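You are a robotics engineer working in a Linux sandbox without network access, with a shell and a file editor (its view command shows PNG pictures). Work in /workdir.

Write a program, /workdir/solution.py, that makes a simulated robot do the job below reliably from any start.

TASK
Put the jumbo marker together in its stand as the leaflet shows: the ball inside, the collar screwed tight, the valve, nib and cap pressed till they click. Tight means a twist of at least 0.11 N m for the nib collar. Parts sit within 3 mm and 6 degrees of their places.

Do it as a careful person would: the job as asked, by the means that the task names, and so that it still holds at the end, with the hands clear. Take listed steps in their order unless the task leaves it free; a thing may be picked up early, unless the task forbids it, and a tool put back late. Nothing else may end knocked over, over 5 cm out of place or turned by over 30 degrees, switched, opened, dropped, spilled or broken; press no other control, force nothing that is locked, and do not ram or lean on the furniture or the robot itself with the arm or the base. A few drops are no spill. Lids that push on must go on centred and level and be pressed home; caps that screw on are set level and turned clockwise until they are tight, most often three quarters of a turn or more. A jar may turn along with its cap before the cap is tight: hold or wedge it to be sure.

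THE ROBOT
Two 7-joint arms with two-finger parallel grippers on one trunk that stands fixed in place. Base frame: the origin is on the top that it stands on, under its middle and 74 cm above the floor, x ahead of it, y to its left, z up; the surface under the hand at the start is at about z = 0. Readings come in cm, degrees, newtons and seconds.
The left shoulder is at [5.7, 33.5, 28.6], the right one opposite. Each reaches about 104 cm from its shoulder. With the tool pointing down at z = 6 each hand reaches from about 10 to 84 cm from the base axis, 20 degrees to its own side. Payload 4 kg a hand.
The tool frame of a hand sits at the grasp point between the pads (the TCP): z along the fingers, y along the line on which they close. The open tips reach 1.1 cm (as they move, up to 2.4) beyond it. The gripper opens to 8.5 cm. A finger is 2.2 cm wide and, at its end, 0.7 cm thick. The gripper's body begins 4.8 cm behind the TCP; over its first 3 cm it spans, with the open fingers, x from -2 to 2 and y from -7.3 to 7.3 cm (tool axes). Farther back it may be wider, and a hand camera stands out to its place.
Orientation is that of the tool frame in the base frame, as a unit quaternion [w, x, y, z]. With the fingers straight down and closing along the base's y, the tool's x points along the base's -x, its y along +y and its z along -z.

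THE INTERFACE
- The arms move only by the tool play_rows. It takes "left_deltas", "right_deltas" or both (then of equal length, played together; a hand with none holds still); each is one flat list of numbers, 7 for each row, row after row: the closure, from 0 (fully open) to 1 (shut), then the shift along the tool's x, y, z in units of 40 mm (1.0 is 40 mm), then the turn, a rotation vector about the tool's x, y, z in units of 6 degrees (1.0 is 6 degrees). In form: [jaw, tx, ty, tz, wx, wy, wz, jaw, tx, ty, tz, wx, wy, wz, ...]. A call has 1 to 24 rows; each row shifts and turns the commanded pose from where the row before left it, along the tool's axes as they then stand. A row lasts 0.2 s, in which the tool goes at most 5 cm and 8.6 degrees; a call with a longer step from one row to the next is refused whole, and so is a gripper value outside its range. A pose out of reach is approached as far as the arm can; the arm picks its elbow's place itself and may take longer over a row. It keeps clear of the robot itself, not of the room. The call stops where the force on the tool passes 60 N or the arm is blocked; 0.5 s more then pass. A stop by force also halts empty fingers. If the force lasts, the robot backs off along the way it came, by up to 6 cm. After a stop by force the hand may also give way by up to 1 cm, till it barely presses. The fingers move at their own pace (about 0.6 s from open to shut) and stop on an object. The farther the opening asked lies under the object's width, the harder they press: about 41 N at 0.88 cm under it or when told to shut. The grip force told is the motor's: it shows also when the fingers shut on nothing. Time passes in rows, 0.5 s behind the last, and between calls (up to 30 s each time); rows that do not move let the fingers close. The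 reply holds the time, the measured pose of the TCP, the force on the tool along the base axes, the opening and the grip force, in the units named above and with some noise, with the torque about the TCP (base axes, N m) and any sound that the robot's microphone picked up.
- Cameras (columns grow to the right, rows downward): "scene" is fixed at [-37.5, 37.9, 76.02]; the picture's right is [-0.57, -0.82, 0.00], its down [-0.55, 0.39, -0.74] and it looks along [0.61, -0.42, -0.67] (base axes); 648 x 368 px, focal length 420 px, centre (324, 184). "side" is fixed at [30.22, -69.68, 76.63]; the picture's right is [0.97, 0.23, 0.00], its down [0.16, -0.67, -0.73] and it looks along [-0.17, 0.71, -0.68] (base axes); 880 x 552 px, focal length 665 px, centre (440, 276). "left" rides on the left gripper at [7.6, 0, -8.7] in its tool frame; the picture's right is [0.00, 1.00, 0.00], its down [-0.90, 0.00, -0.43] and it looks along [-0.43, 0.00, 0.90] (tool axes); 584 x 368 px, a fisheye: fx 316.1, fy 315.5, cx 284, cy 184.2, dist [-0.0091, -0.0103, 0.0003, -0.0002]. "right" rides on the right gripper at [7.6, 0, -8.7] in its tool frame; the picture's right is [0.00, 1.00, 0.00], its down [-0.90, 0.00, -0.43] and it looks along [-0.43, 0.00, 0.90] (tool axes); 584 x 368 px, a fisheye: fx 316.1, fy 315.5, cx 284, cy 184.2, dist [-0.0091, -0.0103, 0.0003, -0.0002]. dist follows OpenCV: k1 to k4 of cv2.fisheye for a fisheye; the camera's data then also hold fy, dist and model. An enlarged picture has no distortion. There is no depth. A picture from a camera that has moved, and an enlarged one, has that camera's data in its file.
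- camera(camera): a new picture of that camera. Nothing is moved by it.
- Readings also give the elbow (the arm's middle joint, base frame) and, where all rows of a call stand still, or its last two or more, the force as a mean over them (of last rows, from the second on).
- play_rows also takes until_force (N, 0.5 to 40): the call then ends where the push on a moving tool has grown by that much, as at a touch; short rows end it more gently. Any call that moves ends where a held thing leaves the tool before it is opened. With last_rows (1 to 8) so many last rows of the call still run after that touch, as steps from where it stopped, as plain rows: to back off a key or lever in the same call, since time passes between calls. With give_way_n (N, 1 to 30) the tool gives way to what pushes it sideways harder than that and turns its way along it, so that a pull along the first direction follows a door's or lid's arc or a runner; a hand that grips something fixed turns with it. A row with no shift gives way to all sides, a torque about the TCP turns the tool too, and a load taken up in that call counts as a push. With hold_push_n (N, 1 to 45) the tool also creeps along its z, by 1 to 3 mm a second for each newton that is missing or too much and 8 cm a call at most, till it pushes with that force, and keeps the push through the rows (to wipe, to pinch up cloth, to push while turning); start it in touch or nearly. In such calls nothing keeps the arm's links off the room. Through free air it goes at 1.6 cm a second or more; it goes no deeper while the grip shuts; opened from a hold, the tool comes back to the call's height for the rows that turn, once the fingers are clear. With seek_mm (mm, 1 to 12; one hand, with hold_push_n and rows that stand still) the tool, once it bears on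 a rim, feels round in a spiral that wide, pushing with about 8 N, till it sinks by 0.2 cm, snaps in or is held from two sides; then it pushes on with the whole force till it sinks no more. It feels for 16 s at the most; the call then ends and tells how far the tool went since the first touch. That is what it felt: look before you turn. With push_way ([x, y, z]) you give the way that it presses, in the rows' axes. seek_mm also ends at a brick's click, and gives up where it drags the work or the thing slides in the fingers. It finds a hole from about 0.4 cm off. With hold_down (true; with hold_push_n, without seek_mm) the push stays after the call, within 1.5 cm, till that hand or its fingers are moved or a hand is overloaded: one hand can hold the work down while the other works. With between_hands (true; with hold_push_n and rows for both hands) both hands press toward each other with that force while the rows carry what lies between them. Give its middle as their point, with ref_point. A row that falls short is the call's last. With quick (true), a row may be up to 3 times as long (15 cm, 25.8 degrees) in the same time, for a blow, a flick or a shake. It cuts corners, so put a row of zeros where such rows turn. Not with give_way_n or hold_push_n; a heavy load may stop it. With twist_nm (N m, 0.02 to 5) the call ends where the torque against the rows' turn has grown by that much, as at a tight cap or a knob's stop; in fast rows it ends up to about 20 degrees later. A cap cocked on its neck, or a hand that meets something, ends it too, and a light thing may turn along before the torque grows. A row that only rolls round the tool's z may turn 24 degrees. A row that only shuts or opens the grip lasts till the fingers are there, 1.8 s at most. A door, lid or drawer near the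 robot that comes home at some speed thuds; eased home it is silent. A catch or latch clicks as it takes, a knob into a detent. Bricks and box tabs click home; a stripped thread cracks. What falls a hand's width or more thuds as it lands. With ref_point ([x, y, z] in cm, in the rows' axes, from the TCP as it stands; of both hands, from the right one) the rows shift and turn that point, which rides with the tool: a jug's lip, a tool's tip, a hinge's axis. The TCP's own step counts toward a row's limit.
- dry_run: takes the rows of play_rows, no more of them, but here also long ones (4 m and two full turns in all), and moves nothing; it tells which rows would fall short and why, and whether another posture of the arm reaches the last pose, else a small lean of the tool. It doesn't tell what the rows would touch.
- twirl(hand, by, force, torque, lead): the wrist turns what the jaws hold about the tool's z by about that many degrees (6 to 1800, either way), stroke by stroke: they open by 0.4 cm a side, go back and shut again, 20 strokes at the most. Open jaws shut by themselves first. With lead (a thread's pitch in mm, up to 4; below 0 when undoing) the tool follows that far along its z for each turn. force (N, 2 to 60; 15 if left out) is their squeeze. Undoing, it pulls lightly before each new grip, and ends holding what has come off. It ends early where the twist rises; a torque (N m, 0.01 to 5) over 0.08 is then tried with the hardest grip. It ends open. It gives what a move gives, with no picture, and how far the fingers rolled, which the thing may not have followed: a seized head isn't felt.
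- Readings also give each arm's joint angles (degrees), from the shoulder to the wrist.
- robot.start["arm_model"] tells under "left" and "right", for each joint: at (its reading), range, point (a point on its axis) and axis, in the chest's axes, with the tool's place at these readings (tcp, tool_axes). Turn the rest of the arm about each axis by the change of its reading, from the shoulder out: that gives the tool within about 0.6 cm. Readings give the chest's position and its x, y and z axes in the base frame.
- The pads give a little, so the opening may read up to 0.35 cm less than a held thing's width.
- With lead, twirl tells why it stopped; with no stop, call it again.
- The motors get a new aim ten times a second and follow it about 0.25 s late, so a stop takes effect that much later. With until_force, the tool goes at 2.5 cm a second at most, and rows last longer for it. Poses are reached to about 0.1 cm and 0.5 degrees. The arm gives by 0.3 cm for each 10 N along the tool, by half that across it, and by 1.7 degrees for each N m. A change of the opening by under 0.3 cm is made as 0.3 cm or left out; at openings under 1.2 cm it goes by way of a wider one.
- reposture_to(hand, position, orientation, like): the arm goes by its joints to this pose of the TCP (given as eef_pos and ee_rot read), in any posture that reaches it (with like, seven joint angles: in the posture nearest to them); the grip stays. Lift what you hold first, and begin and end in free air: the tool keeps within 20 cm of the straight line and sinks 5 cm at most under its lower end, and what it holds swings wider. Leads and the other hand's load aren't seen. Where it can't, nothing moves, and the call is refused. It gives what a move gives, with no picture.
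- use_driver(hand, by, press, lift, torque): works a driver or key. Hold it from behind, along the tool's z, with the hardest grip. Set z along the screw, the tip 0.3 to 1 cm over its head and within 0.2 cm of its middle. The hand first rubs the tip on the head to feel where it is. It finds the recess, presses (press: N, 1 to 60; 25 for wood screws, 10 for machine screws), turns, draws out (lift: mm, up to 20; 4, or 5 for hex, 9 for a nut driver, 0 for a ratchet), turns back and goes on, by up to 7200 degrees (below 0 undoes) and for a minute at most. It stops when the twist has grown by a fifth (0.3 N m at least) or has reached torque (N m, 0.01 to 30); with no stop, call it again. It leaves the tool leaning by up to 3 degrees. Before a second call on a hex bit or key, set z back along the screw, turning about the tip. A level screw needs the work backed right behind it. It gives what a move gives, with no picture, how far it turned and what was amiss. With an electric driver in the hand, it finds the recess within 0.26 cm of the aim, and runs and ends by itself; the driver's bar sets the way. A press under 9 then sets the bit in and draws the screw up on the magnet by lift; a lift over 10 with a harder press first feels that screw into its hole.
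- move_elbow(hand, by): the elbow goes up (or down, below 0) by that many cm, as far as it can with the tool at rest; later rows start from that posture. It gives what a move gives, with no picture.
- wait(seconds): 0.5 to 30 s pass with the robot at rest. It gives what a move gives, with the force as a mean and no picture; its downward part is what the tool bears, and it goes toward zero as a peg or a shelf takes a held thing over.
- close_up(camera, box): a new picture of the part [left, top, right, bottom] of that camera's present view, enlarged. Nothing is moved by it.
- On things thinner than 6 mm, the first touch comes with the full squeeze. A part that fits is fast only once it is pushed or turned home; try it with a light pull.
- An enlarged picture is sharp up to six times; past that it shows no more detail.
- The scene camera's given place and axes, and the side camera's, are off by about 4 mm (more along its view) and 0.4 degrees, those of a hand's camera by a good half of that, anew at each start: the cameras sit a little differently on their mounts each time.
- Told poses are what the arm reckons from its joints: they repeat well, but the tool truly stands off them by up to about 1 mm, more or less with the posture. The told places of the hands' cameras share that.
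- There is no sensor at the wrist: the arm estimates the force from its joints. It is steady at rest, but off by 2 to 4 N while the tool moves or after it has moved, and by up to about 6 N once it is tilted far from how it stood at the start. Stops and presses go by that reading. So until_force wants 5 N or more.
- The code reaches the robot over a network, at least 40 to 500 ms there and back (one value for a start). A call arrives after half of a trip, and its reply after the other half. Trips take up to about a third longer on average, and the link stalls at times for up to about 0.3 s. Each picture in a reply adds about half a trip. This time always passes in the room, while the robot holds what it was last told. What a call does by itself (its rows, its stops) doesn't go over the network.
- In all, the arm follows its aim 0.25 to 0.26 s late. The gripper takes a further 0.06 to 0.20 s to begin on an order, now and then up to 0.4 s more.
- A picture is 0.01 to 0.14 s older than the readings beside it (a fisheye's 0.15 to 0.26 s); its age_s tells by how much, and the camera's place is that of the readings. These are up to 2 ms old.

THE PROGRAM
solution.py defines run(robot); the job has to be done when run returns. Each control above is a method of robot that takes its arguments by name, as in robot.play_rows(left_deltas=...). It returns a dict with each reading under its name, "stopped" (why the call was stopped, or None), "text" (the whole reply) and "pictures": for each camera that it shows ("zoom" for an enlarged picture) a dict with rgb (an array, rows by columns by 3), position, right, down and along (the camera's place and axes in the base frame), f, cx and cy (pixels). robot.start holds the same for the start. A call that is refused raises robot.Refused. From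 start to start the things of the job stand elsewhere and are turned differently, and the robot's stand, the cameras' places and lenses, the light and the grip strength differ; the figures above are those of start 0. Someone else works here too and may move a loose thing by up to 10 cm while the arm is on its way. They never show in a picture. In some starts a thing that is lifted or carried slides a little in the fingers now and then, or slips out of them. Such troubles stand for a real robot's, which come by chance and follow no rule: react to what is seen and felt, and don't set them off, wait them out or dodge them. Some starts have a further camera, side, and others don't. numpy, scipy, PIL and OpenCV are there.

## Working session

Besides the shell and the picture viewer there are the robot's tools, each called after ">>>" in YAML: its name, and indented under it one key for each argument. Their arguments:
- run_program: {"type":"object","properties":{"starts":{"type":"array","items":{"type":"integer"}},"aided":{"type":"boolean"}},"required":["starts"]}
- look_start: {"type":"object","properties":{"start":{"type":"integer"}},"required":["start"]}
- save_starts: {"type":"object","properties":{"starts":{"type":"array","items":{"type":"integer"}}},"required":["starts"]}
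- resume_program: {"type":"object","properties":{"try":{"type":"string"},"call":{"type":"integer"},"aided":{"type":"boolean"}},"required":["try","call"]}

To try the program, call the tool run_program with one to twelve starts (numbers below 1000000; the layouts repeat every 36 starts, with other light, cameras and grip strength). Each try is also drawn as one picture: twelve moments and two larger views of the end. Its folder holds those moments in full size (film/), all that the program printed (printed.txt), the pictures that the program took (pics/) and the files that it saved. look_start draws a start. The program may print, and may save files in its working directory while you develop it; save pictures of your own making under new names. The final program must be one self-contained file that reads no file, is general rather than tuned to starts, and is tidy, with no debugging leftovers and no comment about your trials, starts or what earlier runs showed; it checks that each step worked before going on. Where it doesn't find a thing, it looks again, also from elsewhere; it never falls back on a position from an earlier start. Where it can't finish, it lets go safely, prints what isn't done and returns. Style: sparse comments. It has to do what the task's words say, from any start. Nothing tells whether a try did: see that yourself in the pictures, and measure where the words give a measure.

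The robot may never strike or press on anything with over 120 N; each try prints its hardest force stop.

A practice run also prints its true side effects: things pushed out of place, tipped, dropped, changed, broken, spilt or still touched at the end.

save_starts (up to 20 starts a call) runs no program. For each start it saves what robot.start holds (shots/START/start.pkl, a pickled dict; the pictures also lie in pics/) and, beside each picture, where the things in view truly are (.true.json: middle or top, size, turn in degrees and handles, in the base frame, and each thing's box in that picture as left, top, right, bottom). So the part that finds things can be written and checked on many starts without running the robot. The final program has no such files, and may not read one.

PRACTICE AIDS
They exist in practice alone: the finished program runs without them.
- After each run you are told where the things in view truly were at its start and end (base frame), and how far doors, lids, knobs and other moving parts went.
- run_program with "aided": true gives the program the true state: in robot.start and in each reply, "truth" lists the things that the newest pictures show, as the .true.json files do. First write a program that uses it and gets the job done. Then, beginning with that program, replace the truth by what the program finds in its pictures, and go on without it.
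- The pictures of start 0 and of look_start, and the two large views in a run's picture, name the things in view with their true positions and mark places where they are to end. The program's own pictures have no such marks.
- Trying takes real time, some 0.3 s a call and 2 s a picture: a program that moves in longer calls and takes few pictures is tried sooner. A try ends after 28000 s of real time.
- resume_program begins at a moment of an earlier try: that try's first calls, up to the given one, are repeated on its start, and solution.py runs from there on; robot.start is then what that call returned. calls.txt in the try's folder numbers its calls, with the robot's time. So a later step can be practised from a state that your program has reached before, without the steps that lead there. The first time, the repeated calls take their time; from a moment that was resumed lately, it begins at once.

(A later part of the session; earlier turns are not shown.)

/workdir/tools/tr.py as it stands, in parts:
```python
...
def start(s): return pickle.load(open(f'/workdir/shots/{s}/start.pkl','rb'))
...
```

```bash
cd /workdir; cat old/x0.py; cat old/x1_collar.py; cat tools/m.py; cat runs/021_start2/printed.txt | cut -c1-200 | tail -60
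```

```text
def view_pose(target,way,dist,xhint,raise_deg=12):
    lw=spin([0,1,0],raise_deg)@unit(LENS_WAY)
    R=frame(way,xhint)@frame(lw,[1,0,0]).T
    return np.asarray(target)-unit(way)*dist-R@LENS,R
class X:
    def __init__(s,robot):
        first=resumed(robot,START); s.spy=Spy(robot); now=robot.start
        if first: s.spy.start=first
        s.c=Cell(s.spy); s.room=true_room(); s.top=13.0
        if first:
            say(list(now)); s.c.call('wait',seconds=0.5); s.c.aim={h:s.c.pose(h) for h in HANDS}; s.c.closure={h:float(np.clip(1-s.c.gap(h)/FULL_GAP,0,1)) for h in HANDS}
    def space(s,h,gap=None):
        O=Obstacles(s.room.surfaces(),s.room.furniture(),mast(),s.c.body(OTHER[h]),s.c.column(OTHER[h]))
        O.capsule(s.room.origin,s.room.origin+UP*(s.top-1.2),1.6)
        return Space(s.c.arms[h],O,hand_spheres(gap) if gap is not None else np.vstack([hand_spheres(s.c.gap(h))]+[[0,y,z,1.9] for y in (-2.5,0,2.5) for z in (0.6,-2.5) if s.c.gap(h)>6]))
    def travel(s,h,poses):
        S=s.space(h); q0=s.c.joints(h); opts=[]
        for p,R,c0 in poses:
            if S.hand_clearance(p,R)<0.1: continue
            Q,c=S.postures(p,R); opts+=[(ci+c0+0.4*np.linalg.norm(q-q0),q,p,R) for q,ci in zip(Q,c)]
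        opts.sort(key=lambda o:o[0])
        for c,q,p,R in opts[:4]:
            path=S.route(s.c.joints(h),q,s.c.rng)
            if path and s.c.follow(h,path):
                say('travel',h,p,R[:,2],R[:,0],np.degrees(q).round(0),'cost',c,len(path)); return p,R
        raise Trouble('no way %d'%len(opts))
    def park(s,h):
        k=1 if h=='left' else -1
        s.travel(h,[(np.array([28,k*38,36.]),frame(-UP,heading(a)),0) for a in range(0,360,45)])
    def inspect(s,h,sh):
        c=np.array(TRUTH[NAMES[sh.name]]['centre']); el={'valve':6.6,'collar':-8.6}.get(sh.name,0)
        s.c.grip(h,FULL_GAP)
        s.travel(h,[(*view_pose(c,-UP,24,heading(a),20),0) for a in range(0,360,30)])
        v=s.c.close_up(h,c,3.6)
        b=search(v,sh,[Pose(c-heading(a,el)*sh.length/2,heading(a,el)) for a in range(0,360,10)],0.6)[0]
        res=[fit([v],sh,a,tied(sh,a,np.eye(3),[1,1,0.02],[1,1,10])) for a in [b,Pose(b.at(sh.length)*[1,1,0]+UP*b.foot[2],-b.axis*[1,1,-1])]]
        p=max(res,key=lambda p:p.score); say('found',p.at(sh.length/2),p.axis,[r.score for r in res],tru(sh.name)); snap('lie',v,[(sh,p)])
        return p
    def pick(s,h,part,pose,squeeze,others=()):
        gap=2*part.shape.radius+0.9
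        S=s.space(h,gap); S.obstacles=Obstacles(S.obstacles,*others)
        G=sorted(grips(part,pose),key=lambda g:g[0]); P=np.array([g[2] for g in G]); Rs=np.array([g[3] for g in G])
        cl=S.hand_clearance(P+Rs[:,:,2]*(tip_reach(part.width)-tip_reach(gap)),Rs)
        for g,ok in zip(G,cl>0.12):
            if ok and len(S.postures(g[2],g[3])[0]) and len(S.postures(g[2]+UP*4,g[3])[0]): break
        say('grip',g[0],g[1],g[2],g[3][:,2],g[3][:,0]); p,R=g[2:]
        s.c.grip(h,gap)
        s.travel(h,[(p+UP*4,R,0)])
        s.c.shift(h,p,R,step=1.0); s.c.grip(h,squeeze)
        held=pose.seen_from(*s.c.pose(h))
        s.c.shift(h,p+UP*6,R,step=1.0); return held
    def upright(s,held,azim,foot):
        R=spin(UP,azim)@frame(UP,[-1,0,0])@frame(held.axis,[0,0,1]).T
        return foot-R@held.foot,R
    def observe(s,h,point,azs,el=28):
        s.c.grip(h,FULL_GAP) if s.c.closure[h]>0 else None
        s.travel(h,[(*view_pose(point,-heading(a,el),24,UP,r),0.01*abs(a-azs[0])) for a in azs for r in (-22,-10,5)])
        return s.c.close_up(h,point,5.5)
    def relative(s,views,tsh,tpose,sh,pose):
        for v in views:
            keep=v.hidden.copy(); v.hide(sh.placed(pose.foot,pose.axis),0.25)
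            b=search(v,tsh,[tpose],0.6)[0]
            t=fit([v],tsh,b,tied(tsh,tpose,frame(tpose.foot-v.at),[1,1,0.02],[.05,.05,.05]))
            say('  target',t.foot-tpose.foot,t.score)
            v.at=v.at+tpose.at(tsh.length)-t.at(tsh.length); v.hidden=keep
        b=search(views[0],sh,[pose],0.6)[0]
        p=fit(views,sh,b,tied(sh,pose,np.eye(3),[1,1,1],[10,10,10]))
        say('  part',p.foot-pose.foot,p.axis,p.score)
        for v in views: snap('rel',v,[(sh,p),(tsh,tpose)])
        return p
    def align(s,h,sh,held,tsh,tpose,z,azim):
        k=OTHER[h]; foot=flat(tpose.foot)+UP*z; sg=1 if h=='left' else -1
        p,R=s.travel(h,[(*s.upright(held,a,foot+UP*2),0.02*abs(a-azim)) for a in range(azim-30,azim+31,10)])
        s.c.shift(h,p-UP*2,R)
        a0=azimuth_of(-R[:,2])
        views=[s.observe(k,foot-UP*1.2,[a0-sg*(a+d) for d in (0,10,-10,20,-20)]) for a in (90,150)]
        pose=s.relative(views,tsh,tpose,sh,held.moved(*s.c.pose(h)))
        held=pose.seen_from(*s.c.pose(h)); say('held',held.foot,held.axis)
        for i in range(3):
            now=held.moved(*s.c.pose(h)); T=swing(now.axis,UP); p,R=s.c.aim[h]
            say('  miss',now.foot-foot,angle_between(now.axis,UP))
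            if np.linalg.norm((now.foot-foot)[:2])<0.04 and angle_between(now.axis,UP)<0.5: break
            s.c.shift(h,foot+T@(p-now.foot),T@R)
        return held
def run(robot):
    x=X(robot); c=x.c; say(c.offset)
    steps(x,c)
START=2
def steps(x,c):
    h='right'; x.top=14.2
    cap=x.inspect(h,CAP); pose=x.inspect(h,COLLAR); held=x.pick(h,PARTS[1],pose,1.6,[PARTS[3].obstacle(cap)]); say('held',held.foot,held.axis)
    bar=Pose(x.room.origin+UP*6.5,UP)
    held=x.align(h,COLLAR,held,BARREL,bar,14.7,-60)
    f0=c.force(h)[2]
    for i in range(20):
        c.shift(h,c.aim[h][0]-UP*(0.5 if i<2 else 0.2),still=2); say('    foot',held.moved(*c.pose(h)).foot,tru('collar'))
        if i%4==0: snap('push',c.close_up('left',flat(bar.foot)+UP*13,4),[])
        if c.force(h)[2]>f0+10: break
    c.grip(h,4); snap('push',c.close_up('left',flat(bar.foot)+UP*13,4),[]); say(tru('collar'),tru('barrel'))
import sys
from PIL import Image, ImageDraw
out=sys.argv[1]; n=int(sys.argv[2]); W0=min(584,1600//n); ims=[]
for f in sys.argv[3:]:
    i=Image.open(f).convert('RGB'); i.thumbnail((W0,W0)); ImageDraw.Draw(i).text((3,3),f.split('/')[-2][-8:]+' '+f.split('/')[-1][:-4],fill=(255,255,0)); ims.append(i)
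w=max(i.width for i in ims); h=max(i.height for i in ims)
W=Image.new('RGB',(w*n,h*((len(ims)+n-1)//n)))
for i,im in enumerate(ims): W.paste(im,(w*(i%n),h*(i//n)))
W.save(out)
#11 play_r r t 544.5 [19.57, -1.13, 19.1] F [-1.1, 2.0, -4.3] M [0.4, 0.46, 0.08] gap 2.79 29.5  
    foot [18.77 -0.12 15.15] ('cap', [18.7, -0.1, 17.6], 'tilt', 0, 'yaw', 129.0)
#12 play_r r t 546.0 [19.59, -1.15, 18.9] F [-1.4, 3.5, -3.8] M [0.26, 0.41, 0.17] gap 2.79 29.4  
    foot [18.79 -0.14 14.95] ('cap', [18.8, -0.1, 17.4], 'tilt', 0, 'yaw', 129.0)
#14 play_r r t 547.9 [19.57, -1.14, 18.7] F [-1.3, 2.0, -4.1] M [0.39, 0.44, 0.04] gap 2.79 28.9  
    foot [18.77 -0.13 14.75] ('cap', [18.8, -0.1, 17.2], 'tilt', 0, 'yaw', 129.0)
#15 play_r r t 549.4 [19.57, -1.13, 18.5] F [0.0, 3.1, -3.4] M [0.27, 0.42, 0.22] gap 2.79 28.5  
    foot [18.77 -0.12 14.55] ('cap', [18.8, -0.1, 17.0], 'tilt', 0, 'yaw', 129.0)
#16 play_r r t 550.8 [19.57, -1.12, 18.3] F [-0.1, 2.2, -3.3] M [0.3, 0.43, 0.11] gap 2.79 29.2  
    foot [18.77 -0.11 14.35] ('cap', [18.8, -0.1, 16.8], 'tilt', 0, 'yaw', 129.0)
#17 play_r r t 552.3 [19.6, -1.12, 18.12] F [-1.0, 2.8, -2.6] M [0.22, 0.3, 0.07] gap 2.79 29.4  
    foot [18.8  -0.11 14.17] ('cap', [18.8, -0.1, 16.6], 'tilt', 0, 'yaw', 129.0)
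#19 play_r r t 554.3 [19.57, -1.1, 17.92] F [-0.6, 1.9, -4.1] M [0.43, 0.43, 0.03] gap 2.79 28.1  
    foot [18.77 -0.09 13.97] ('cap', [18.8, -0.1, 16.4], 'tilt', 0, 'yaw', 129.0)
#20 play_r r t 555.7 [19.59, -1.12, 17.73] F [-0.3, 3.3, -4.6] M [0.42, 0.48, 0.27] gap 2.79 28.3  
    foot [18.79 -0.11 13.78] ('cap', [18.8, -0.1, 16.2], 'tilt', 0, 'yaw', 129.0)
#21 play_r r t 557.1 [19.55, -1.12, 17.65] F [0.1, 2.9, -1.0] M [0.37, 0.5, 0.26] gap 2.79 28.2  
    foot [18.74 -0.1  13.71] ('cap', [18.7, -0.1, 16.1], 'tilt', 0, 'yaw', 129.0)
#22 play_r r t 558.6 [19.51, -1.11, 17.63] F [0.4, 2.2, 4.3] M [0.35, 0.47, 0.24] gap 2.79 28.8  
    foot [18.7  -0.09 13.69] ('cap', [18.7, -0.1, 16.1], 'tilt', 0, 'yaw', 129.0)
#24 play_r r t 560.5 [19.5, -1.09, 17.6] F [0.1, 2.0, 9.4] M [0.54, 0.52, 0.19] gap 2.79 28.6  
    foot [18.68 -0.05 13.67] ('cap', [18.7, -0.1, 16.1], 'tilt', 1, 'yaw', 129.0)
#25 play_r r t 562.6 [19.5, -1.1, 17.64] F [-0.5, 1.8, -4.1] M [0.42, 0.41, 0.03] gap 3.96 0.0  
('cap', [18.7, -0.1, 16.1], 'tilt', 0, 'yaw', 129.0) ('barrel', [18.7, -0.1, 7.4], 'tilt', 0, 'yaw', -100.0)
#27 play_r r t 564.6 [21.99, -4.05, 18.48] F [-1.2, 3.4, -3.6] M [0.21, 0.36, 0.0] gap 3.96 0.1  
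#28 play_r r t 566.0 [21.99, -4.03, 18.46] F [-2.1, 3.3, -3.4] M [0.19, 0.28, -0.13] gap 0.0 23.4  
travel right [18.75 -0.1  24.96] [-0. -0. -1.] [-0.87 -0.5   0.  ] [ 31.  15. -46. 106.  12.  64. 129.] cost 1.09 2
#31 play_r r t 575.2 [18.71, -0.11, 21.36] F [1.6, 2.2, -0.6] M [-0.22, 0.22, -0.05] gap 0.0 23.5  
#32 play_r r t 576.6 [18.81, -0.08, 21.18] F [1.5, 1.4, -0.1] M [-0.12, 0.17, -0.02] gap 0.0 23.4  
    tip 18.78 ('cap', [18.7, -0.1, 16.1], 'tilt', 0, 'yaw', 129.0)
#34 play_r r t 578.6 [18.69, -0.13, 20.97] F [1.0, 0.2, -1.6] M [0.14, 0.11, 0.01] gap 0.0 23.3  
    tip 18.57 ('cap', [18.7, -0.1, 16.1], 'tilt', 0, 'yaw', 129.0)
#35 play_r r t 580.1 [18.82, -0.03, 20.93] F [0.6, 0.0, 1.7] M [0.06, 0.06, -0.02] gap 0.0 19.5  
    tip 18.53 ('cap', [18.8, 0.0, 16.1], 'tilt', 0, 'yaw', 129.0)
#36 play_r r t 581.5 [18.8, -0.07, 20.9] F [1.6, 0.1, 7.8] M [0.13, 0.2, 0.01] gap 0.0 19.0  
    tip 18.5 ('cap', [18.7, 0.0, 16.1], 'tilt', 0, 'yaw', 129.0)
#37 play_r r t 582.9 [18.79, -0.05, 20.89] F [1.6, 0.2, 10.3] M [0.09, 0.21, 0.02] gap 0.0 19.3  
    tip 18.49 ('cap', [18.7, 0.0, 16.1], 'tilt', 0, 'yaw', 129.0)
#38 play_r r t 584.4 [18.73, 0.0, 20.87] F [1.9, -0.6, 14.5] M [0.21, 0.2, 0.01] gap 0.0 18.2  
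    tip 18.47 ('cap', [18.7, 0.0, 16.1], 'tilt', 0, 'yaw', 129.0)
#40 play_r r t 586.3 [18.76, -0.06, 20.77] F [2.2, 0.6, 16.9] M [-0.04, 0.33, 0.02] gap 0.0 18.9  ['heard: snap']
    tip 18.37 ('cap', [18.7, 0.0, 16.0], 'tilt', 0, 'yaw', 129.0)
#41 play_r r t 587.8 [18.81, -0.14, 25.0] F [0.4, 0.3, -1.7] M [0.19, -0.09, -0.19] gap 0.0 23.1  
('cap', [18.7, -0.1, 16.0], 'tilt', 0, 'yaw', 129.0) ('nib', [18.7, -0.1, 16.1], 'tilt', 0, 'yaw', -48.0) ('collar', [18.7, -0.1, 13.8], 'tilt', 0, 'yaw', -111.0)
travel right [ 28. -38.  36.] [-0. -0. -1.] [-0.71  0.71  0.  ] [-13. -12.   0. 107.   0.  85. 148.] cost 0.62 1
#45 play_r l t 595.1 [27.52, 10.31, 19.69] F [1.0, -0.8, 0.8] M [0.37, -0.12, -0.27] gap 8.52 0.0  
travel left [31.37 19.53 17.52] [-0.05 -0.08 -1.  ] [-0.5  -0.86  0.1 ] [ 22.   9.  -0. 125.  -7.  47. 103.] cost 1.81 2
#51 play_r l t 610.1 [31.36, 19.52, 17.52] F [2.1, 0.2, -2.4] M [-0.04, 0.28, -0.09] gap 2.61 0.0  
travel left [28.   13.7   8.95] [-0. -0. -1.] [-0.87 -0.5   0.  ] [ 41.  21.  -0. 132.   0.  27. 109.] cost 1.23 1
#53 play_r l t 613.8 [28.03, 13.73, 4.92] F [-0.5, -1.3, -1.2] M [0.26, -0.12, 0.04] gap 2.61 0.1  
#54 play_r l t 615.1 [28.03, 13.72, 4.94] F [-0.6, -1.3, -1.2] M [0.25, -0.13, 0.04] gap 1.2 21.2  
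#55 play_r l t 616.7 [27.95, 13.7, 12.02] F [-0.8, -0.6, -3.4] M [0.1, -0.13, -0.02] gap 1.2 21.4  
('ball', [28.0, 13.7, 10.0], 'tilt', 2, 'yaw', -95.0)
#57 play_r l t 618.3 [27.95, 13.74, 11.98] F [-0.9, -0.5, -3.5] M [0.09, -0.16, -0.03] gap 1.2 20.5  
#58 play_r l t 619.4 [27.99, 13.7, 9.89] F [-0.8, -0.6, 0.7] M [0.07, -0.1, 0.1] gap 1.2 20.7  
('ball', [28.0, 13.7, 8.0], 'tilt', 1, 'yaw', -95.0)
#59 play_r l t 621.2 [27.98, 13.72, 5.06] F [-1.4, -0.2, -0.4] M [0.0, -0.17, 0.03] gap 1.2 20.9  
#60 play_r l t 622.6 [27.98, 13.71, 5.06] F [-1.2, -0.2, -0.4] M [0.02, -0.13, 0.03] gap 2.64 0.0  
#61 play_r l t 623.9 [27.97, 13.69, 9.0] F [-0.5, -1.2, -1.9] M [0.16, -0.19, -0.09] gap 2.64 0.1  
('ball', [28.0, 13.7, 2.9], 'tilt', 3, 'yaw', -96.0)
```

```bash
cd /workdir; for r in 015 016 017; do echo == $r; grep -n -i -E 'twirl|travel|rolled' runs/${r}_start2/printed.txt | cut -c1-420 | tail -14; done; python3 - <<'E'
import pickle,numpy as np
s=pickle.load(open('shots/0/start.pkl','rb')); print(s['arm_model']['left']['range'])
E
```

```text
== 015
6:travel right [18.75 -0.1  21.1 ] [-0. -0. -1.] [ 0.5  -0.87  0.  ] [  37.   17.  -40.  110.   13.   57. -142.] cost 1.31 3
8:#9 twirl r t 253.2 [18.77, -0.17, 15.49] F [-0.5, -1.1, -0.6] M [0.25, -0.01, -0.13] gap 4.2 0.0 {'hand': 'right', 'by': 90, 'force': 15, 'torque': 0.16, 'lead': 3} ['fingers rolled: 90.0', 'strokes: 2']
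10:#11 twirl r t 268.8 [18.83, -0.18, 15.45] F [0.0, -0.6, -0.7] M [0.19, 0.03, -0.03] gap 4.2 0.0 {'hand': 'right', 'by': 90, 'force': 15, 'torque': 0.16, 'lead': 3} ['fingers rolled: 90.0', 'strokes: 2']
12:#13 twirl r t 294.7 [18.81, -0.19, 15.45] F [0.2, 0.4, -2.0] M [-0.01, 0.01, -0.05] gap 4.2 0.0 {'hand': 'right', 'by': 180, 'force': 15, 'torque': 0.16, 'lead': 3} ['fingers rolled: 180.0', 'strokes: 3']
14:#15 twirl r t 320.6 [18.81, -0.2, 15.41] F [0.5, 0.0, -1.1] M [0.23, 0.01, -0.04] gap 4.2 0.0 {'hand': 'right', 'by': 180, 'force': 15, 'torque': 0.16, 'lead': 3} ['fingers rolled: 180.0', 'strokes: 3']
16:#17 twirl r t 346.5 [18.79, -0.22, 15.4] F [2.0, 1.4, 0.2] M [-0.05, 0.31, -0.03] gap 4.2 0.1 {'hand': 'right', 'by': 180, 'force': 15, 'torque': 0.16, 'lead': 3} ['fingers rolled: 180.0', 'strokes: 3']
18:#19 twirl r t 372.4 [18.68, -0.13, 15.38] F [-0.5, 2.0, -1.0] M [-0.08, -0.18, -0.14] gap 4.2 0.1 {'hand': 'right', 'by': 180, 'force': 15, 'torque': 0.16, 'lead': 3} ['fingers rolled: 180.0', 'strokes: 3']
20:#21 twirl r t 398.2 [18.7, -0.13, 15.34] F [0.1, 2.9, -2.0] M [-0.37, -0.02, -0.09] gap 4.2 0.1 {'hand': 'right', 'by': 180, 'force': 15, 'torque': 0.16, 'lead': 3} ['fingers rolled: 180.0', 'strokes: 3']
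== 016
7:travel left [22.25  5.96  8.8 ] [-0.5  -0.87 -0.  ] [0. 0. 1.] [-38.  95. -47. 120. -18.  42. 145.] cost 2.77 1
10:#6 twirl r t 266.0 [18.72, -0.11, 15.36] F [0.9, 3.0, -0.7] M [-0.21, 0.05, 0.06] gap 4.2 0.0 {'hand': 'right', 'by': 180, 'force': 15, 'torque': 0.16, 'lead': 3} ['fingers rolled: 180.0', 'strokes: 2']
12:#8 twirl r t 292.1 [18.73, -0.13, 15.25] F [0.2, 1.6, -0.4] M [-0.08, 0.1, 0.02] gap 4.2 0.0 {'hand': 'right', 'by': 180, 'force': 15, 'torque': 0.16, 'lead': 3} ['fingers rolled: 180.0', 'strokes: 3']
14:#10 twirl r t 317.9 [18.74, -0.12, 15.05] F [0.6, 0.9, -1.3] M [-0.1, 0.14, 0.01] gap 4.2 0.1 {'hand': 'right', 'by': 180, 'force': 15, 'torque': 0.16, 'lead': 3} ['fingers rolled: 180.0', 'strokes: 3']
16:#12 twirl r t 343.7 [18.77, -0.07, 14.9] F [1.7, 0.4, -0.3] M [0.06, 0.33, 0.06] gap 4.2 0.2 {'hand': 'right', 'by': 180, 'force': 15, 'torque': 0.16, 'lead': 3} ['fingers rolled: 180.0', 'strokes: 3']
== 017
4:#2 twirl r t 386.3 [18.76, -0.13, 14.56] F [0.1, 2.3, 1.3] M [-0.3, -0.09, -0.12] gap 4.2 0.0 {'hand': 'right', 'by': 360, 'force': 15, 'torque': 0.16, 'lead': 3} ['fingers rolled: 325.0', 'strokes: 4', 'stopped: the twist at the wrist rose to the torque asked for']
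6:{'stopped': 'the twist at the wrist rose to the torque asked for', 'text': 'time_s: 386.3\nleft_eef_pos: [19.25, 0.8, 8.81]\nleft_ee_rot: [-0.612, -0.355, 0.612, -0.355]\nleft_contact_force: [0.3, -1.6, 2.2]\nleft_mean force: [0.32, -1.68, 2.15]\nleft_moment: [0.53, -0.16, -0.27]\nleft_finger_gap: 2.52\nleft_grip_force: 28.1\nleft_joint angles: [-33.0, 101.4, -51.7, 123.9, -17.1, 29.0, 144.0]\nleft_elbow: [40.21, 5
[[-175.0, 175.0], [-126.0, 126.0], [-175.0, 175.0], [2.0, 145.0], [-175.0, 175.0], [-117.0, 117.0], [-175.0, 175.0]]
```

```bash
cd /workdir; tail -25 runs/017_start2/calls.txt | cut -c1-200; ls runs/021_start2 | tail -12; ls runs/017_start2
```

```text
140 266.3 s camera
141 292.1 s twirl
142 292.4 s camera
143 317.9 s twirl
144 318.2 s camera
145 343.7 s twirl
146 344.0 s camera
147 345.8 s wait
148 386.3 s twirl
149 386.6 s camera
150 388.3 s play_rows
151 389.7 s play_rows
152 390.1 s camera
153 391.7 s play_rows
154 393.1 s play_rows
155 394.6 s play_rows
156 394.9 s camera
157 396.5 s play_rows
158 397.9 s play_rows
159 399.4 s play_rows
160 399.7 s camera
161 401.4 s play_rows
162 402.8 s play_rows
163 404.2 s play_rows
164 404.6 s camera
solution.py
v001_push.png
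v002_push.png
v003_push.png
v004_push.png
v005_push.png
v006_push.png
v007_push.png
v008_push.png
v009_push.png
v010_ball.png
v011_ball.png
calls.txt
film
film.png
pics
printed.txt
solution.py
v001_push.png
```

```bash
cd /workdir; cut -c1-330 runs/017_start2/printed.txt | grep -v "^{'stopped" | head -24; cut -c1-250 runs/016_start2/printed.txt | head -12; python3 tools/m.py /tmp/a.png 3 runs/021_start2/v010_ball.png runs/021_start2/v011_ball.png runs/024_start108/v001_007_survey.jpg
```

```text
['stopped', 'text', 'time_s', 'left_eef_pos', 'left_ee_rot', 'left_contact_force', 'left_moment', 'left_finger_gap', 'left_grip_force', 'left_joint angles', 'left_elbow', 'right_eef_pos', 'right_ee_rot', 'right_contact_force', 'right_moment', 'right_finger_gap', 'right_grip_force', 'right_joint angles', 'right_elbow', 'chest pos
#1 wait r t 345.8 [18.75, -0.09, 14.89] F [1.7, 0.3, -0.3] M [0.05, 0.34, 0.04] gap 4.2 0.1 {'seconds': 0.5} 
{'left': array([-0.1 ,  0.17,  0.18]), 'right': array([ 0.2 , -0.12,  0.26])}
#2 twirl r t 386.3 [18.76, -0.13, 14.56] F [0.1, 2.3, 1.3] M [-0.3, -0.09, -0.12] gap 4.2 0.0 {'hand': 'right', 'by': 360, 'force': 15, 'torque': 0.16, 'lead': 3} ['fingers rolled: 325.0', 'strokes: 4', 'stopped: the twist at the wrist rose to the torque asked for']
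('collar', [18.7, -0.1, 13.8], 'tilt', 0, 'yaw', -111.0) ('barrel', [18.7, -0.1, 7.4], 'tilt', 0, 'yaw', -100.0) -98.0
#4 play_r r t 388.3 [18.76, -0.13, 14.56] F [0.1, 2.3, 1.6] M [-0.28, -0.09, -0.12] gap 2.79 28.5  
#5 play_r r t 389.7 [18.75, -0.13, 14.56] F [-0.3, 2.9, 0.3] M [-0.27, -0.08, 0.13] gap 2.79 28.3  
-59.08 [0.58, -0.18, -0.42]
('collar', [18.7, -0.1, 13.8], 'tilt', 0, 'yaw', -114.0) ('barrel', [18.7, -0.1, 7.4], 'tilt', 0, 'yaw', -101.0)
#7 play_r r t 391.7 [18.74, -0.13, 14.56] F [0.4, 1.3, -0.9] M [-0.02, 0.0, 0.16] gap 2.79 28.5  
-62.26 [0.58, -0.18, -0.44]
#8 play_r r t 393.1 [18.72, -0.14, 14.56] F [0.4, 1.2, -1.5] M [-0.07, 0.03, 0.23] gap 2.76 28.6  
-65.0 [0.5, -0.17, -0.44]
#9 play_r r t 394.6 [18.72, -0.14, 14.56] F [1.0, 1.5, -1.4] M [-0.15, 0.08, 0.15] gap 2.76 28.6  
-68.24 [0.52, -0.19, -0.4]
('collar', [18.7, -0.1, 13.8], 'tilt', 0, 'yaw', -119.0) ('barrel', [18.7, -0.1, 7.4], 'tilt', 0, 'yaw', -102.0)
#11 play_r r t 396.5 [18.72, -0.13, 14.56] F [0.0, 0.4, -1.5] M [0.07, 0.01, 0.1] gap 2.73 28.6  
-71.2 [0.55, -0.2, -0.37]
#12 play_r r t 397.9 [18.71, -0.13, 14.56] F [0.2, 1.1, -1.6] M [0.0, 0.04, 0.34] gap 2.73 28.6  
-73.74 [0.52, -0.19, -0.56]
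#13 play_r r t 399.4 [18.68, -0.13, 14.56] F [0.8, 1.9, -0.6] M [-0.01, 0.12, 0.43] gap 2.73 29.2  
-76.77 [0.54, -0.19, -0.66]
('collar', [18.7, -0.1, 13.8], 'tilt', 0, 'yaw', -121.0) ('barrel', [18.7, -0.1, 7.4], 'tilt', 0, 'yaw', -105.0)
#15 play_r r t 401.4 [18.68, -0.12, 14.56] F [0.5, 1.5, -0.2] M [0.07, 0.01, 0.47] gap 2.73 28.9  
['stopped', 'text', 'time_s', 'left_eef_pos', 'left_ee_rot', 'left_contact_force', 'left_mean force', 'left_moment', 'left_finger_gap', 'left_grip_force', 'left_joint angles', 'left_elbow', 'right_eef_pos', 'right_ee_rot', 'right_contact_force', 'rig
#1 wait r t 239.2 [18.75, -0.12, 15.49] F [1.0, 0.0, -1.4] M [0.12, 0.14, 0.13] gap 3.96 0.0 {'seconds': 0.5} 
{'left': array([-0.1 ,  0.17,  0.18]), 'right': array([ 0.2 , -0.12,  0.26])}
#2 play_r l t 240.7 [25.61, 11.65, 16.81] F [1.1, -1.3, 1.6] M [0.51, -0.16, -0.37] gap 5.04 0.0  
45 0 1 1.18
60 0 1 0.57
travel left [22.25  5.96  8.8 ] [-0.5  -0.87 -0.  ] [0. 0. 1.] [-38.  95. -47. 120. -18.  42. 145.] cost 2.77 1
#4 play_r l t 245.4 [19.2, 0.75, 8.81] F [1.0, -1.7, 2.4] M [0.63, -0.23, -0.28] gap 5.04 0.0  
#5 play_r l t 247.3 [19.22, 0.77, 8.8] F [1.0, -1.7, 2.4] M [0.63, -0.21, -0.28] gap 2.55 28.5  
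#6 twirl r t 266.0 [18.72, -0.11, 15.36] F [0.9, 3.0, -0.7] M [-0.21, 0.05, 0.06] gap 4.2 0.0 {'hand': 'right', 'by': 180, 'force': 15, 'torque': 0.16, 'lead': 3} ['fingers rolled: 180.0', 'strokes: 2']
('collar', [18.7, -0.1, 14.6], 'tilt', 0, 'yaw', 66.0) ('barrel', [18.7, -0.1, 7.4], 'tilt', 0, 'yaw', -98.0) -98.0
#8 twirl r t 292.1 [18.73, -0.13, 15.25] F [0.2, 1.6, -0.4] M [-0.08, 0.1, 0.02] gap 4.2 0.0 {'hand': 'right', 'by': 180, 'force': 15, 'torque': 0.16, 'lead': 3} ['fingers rolled: 180.0', 'strokes: 3']
```

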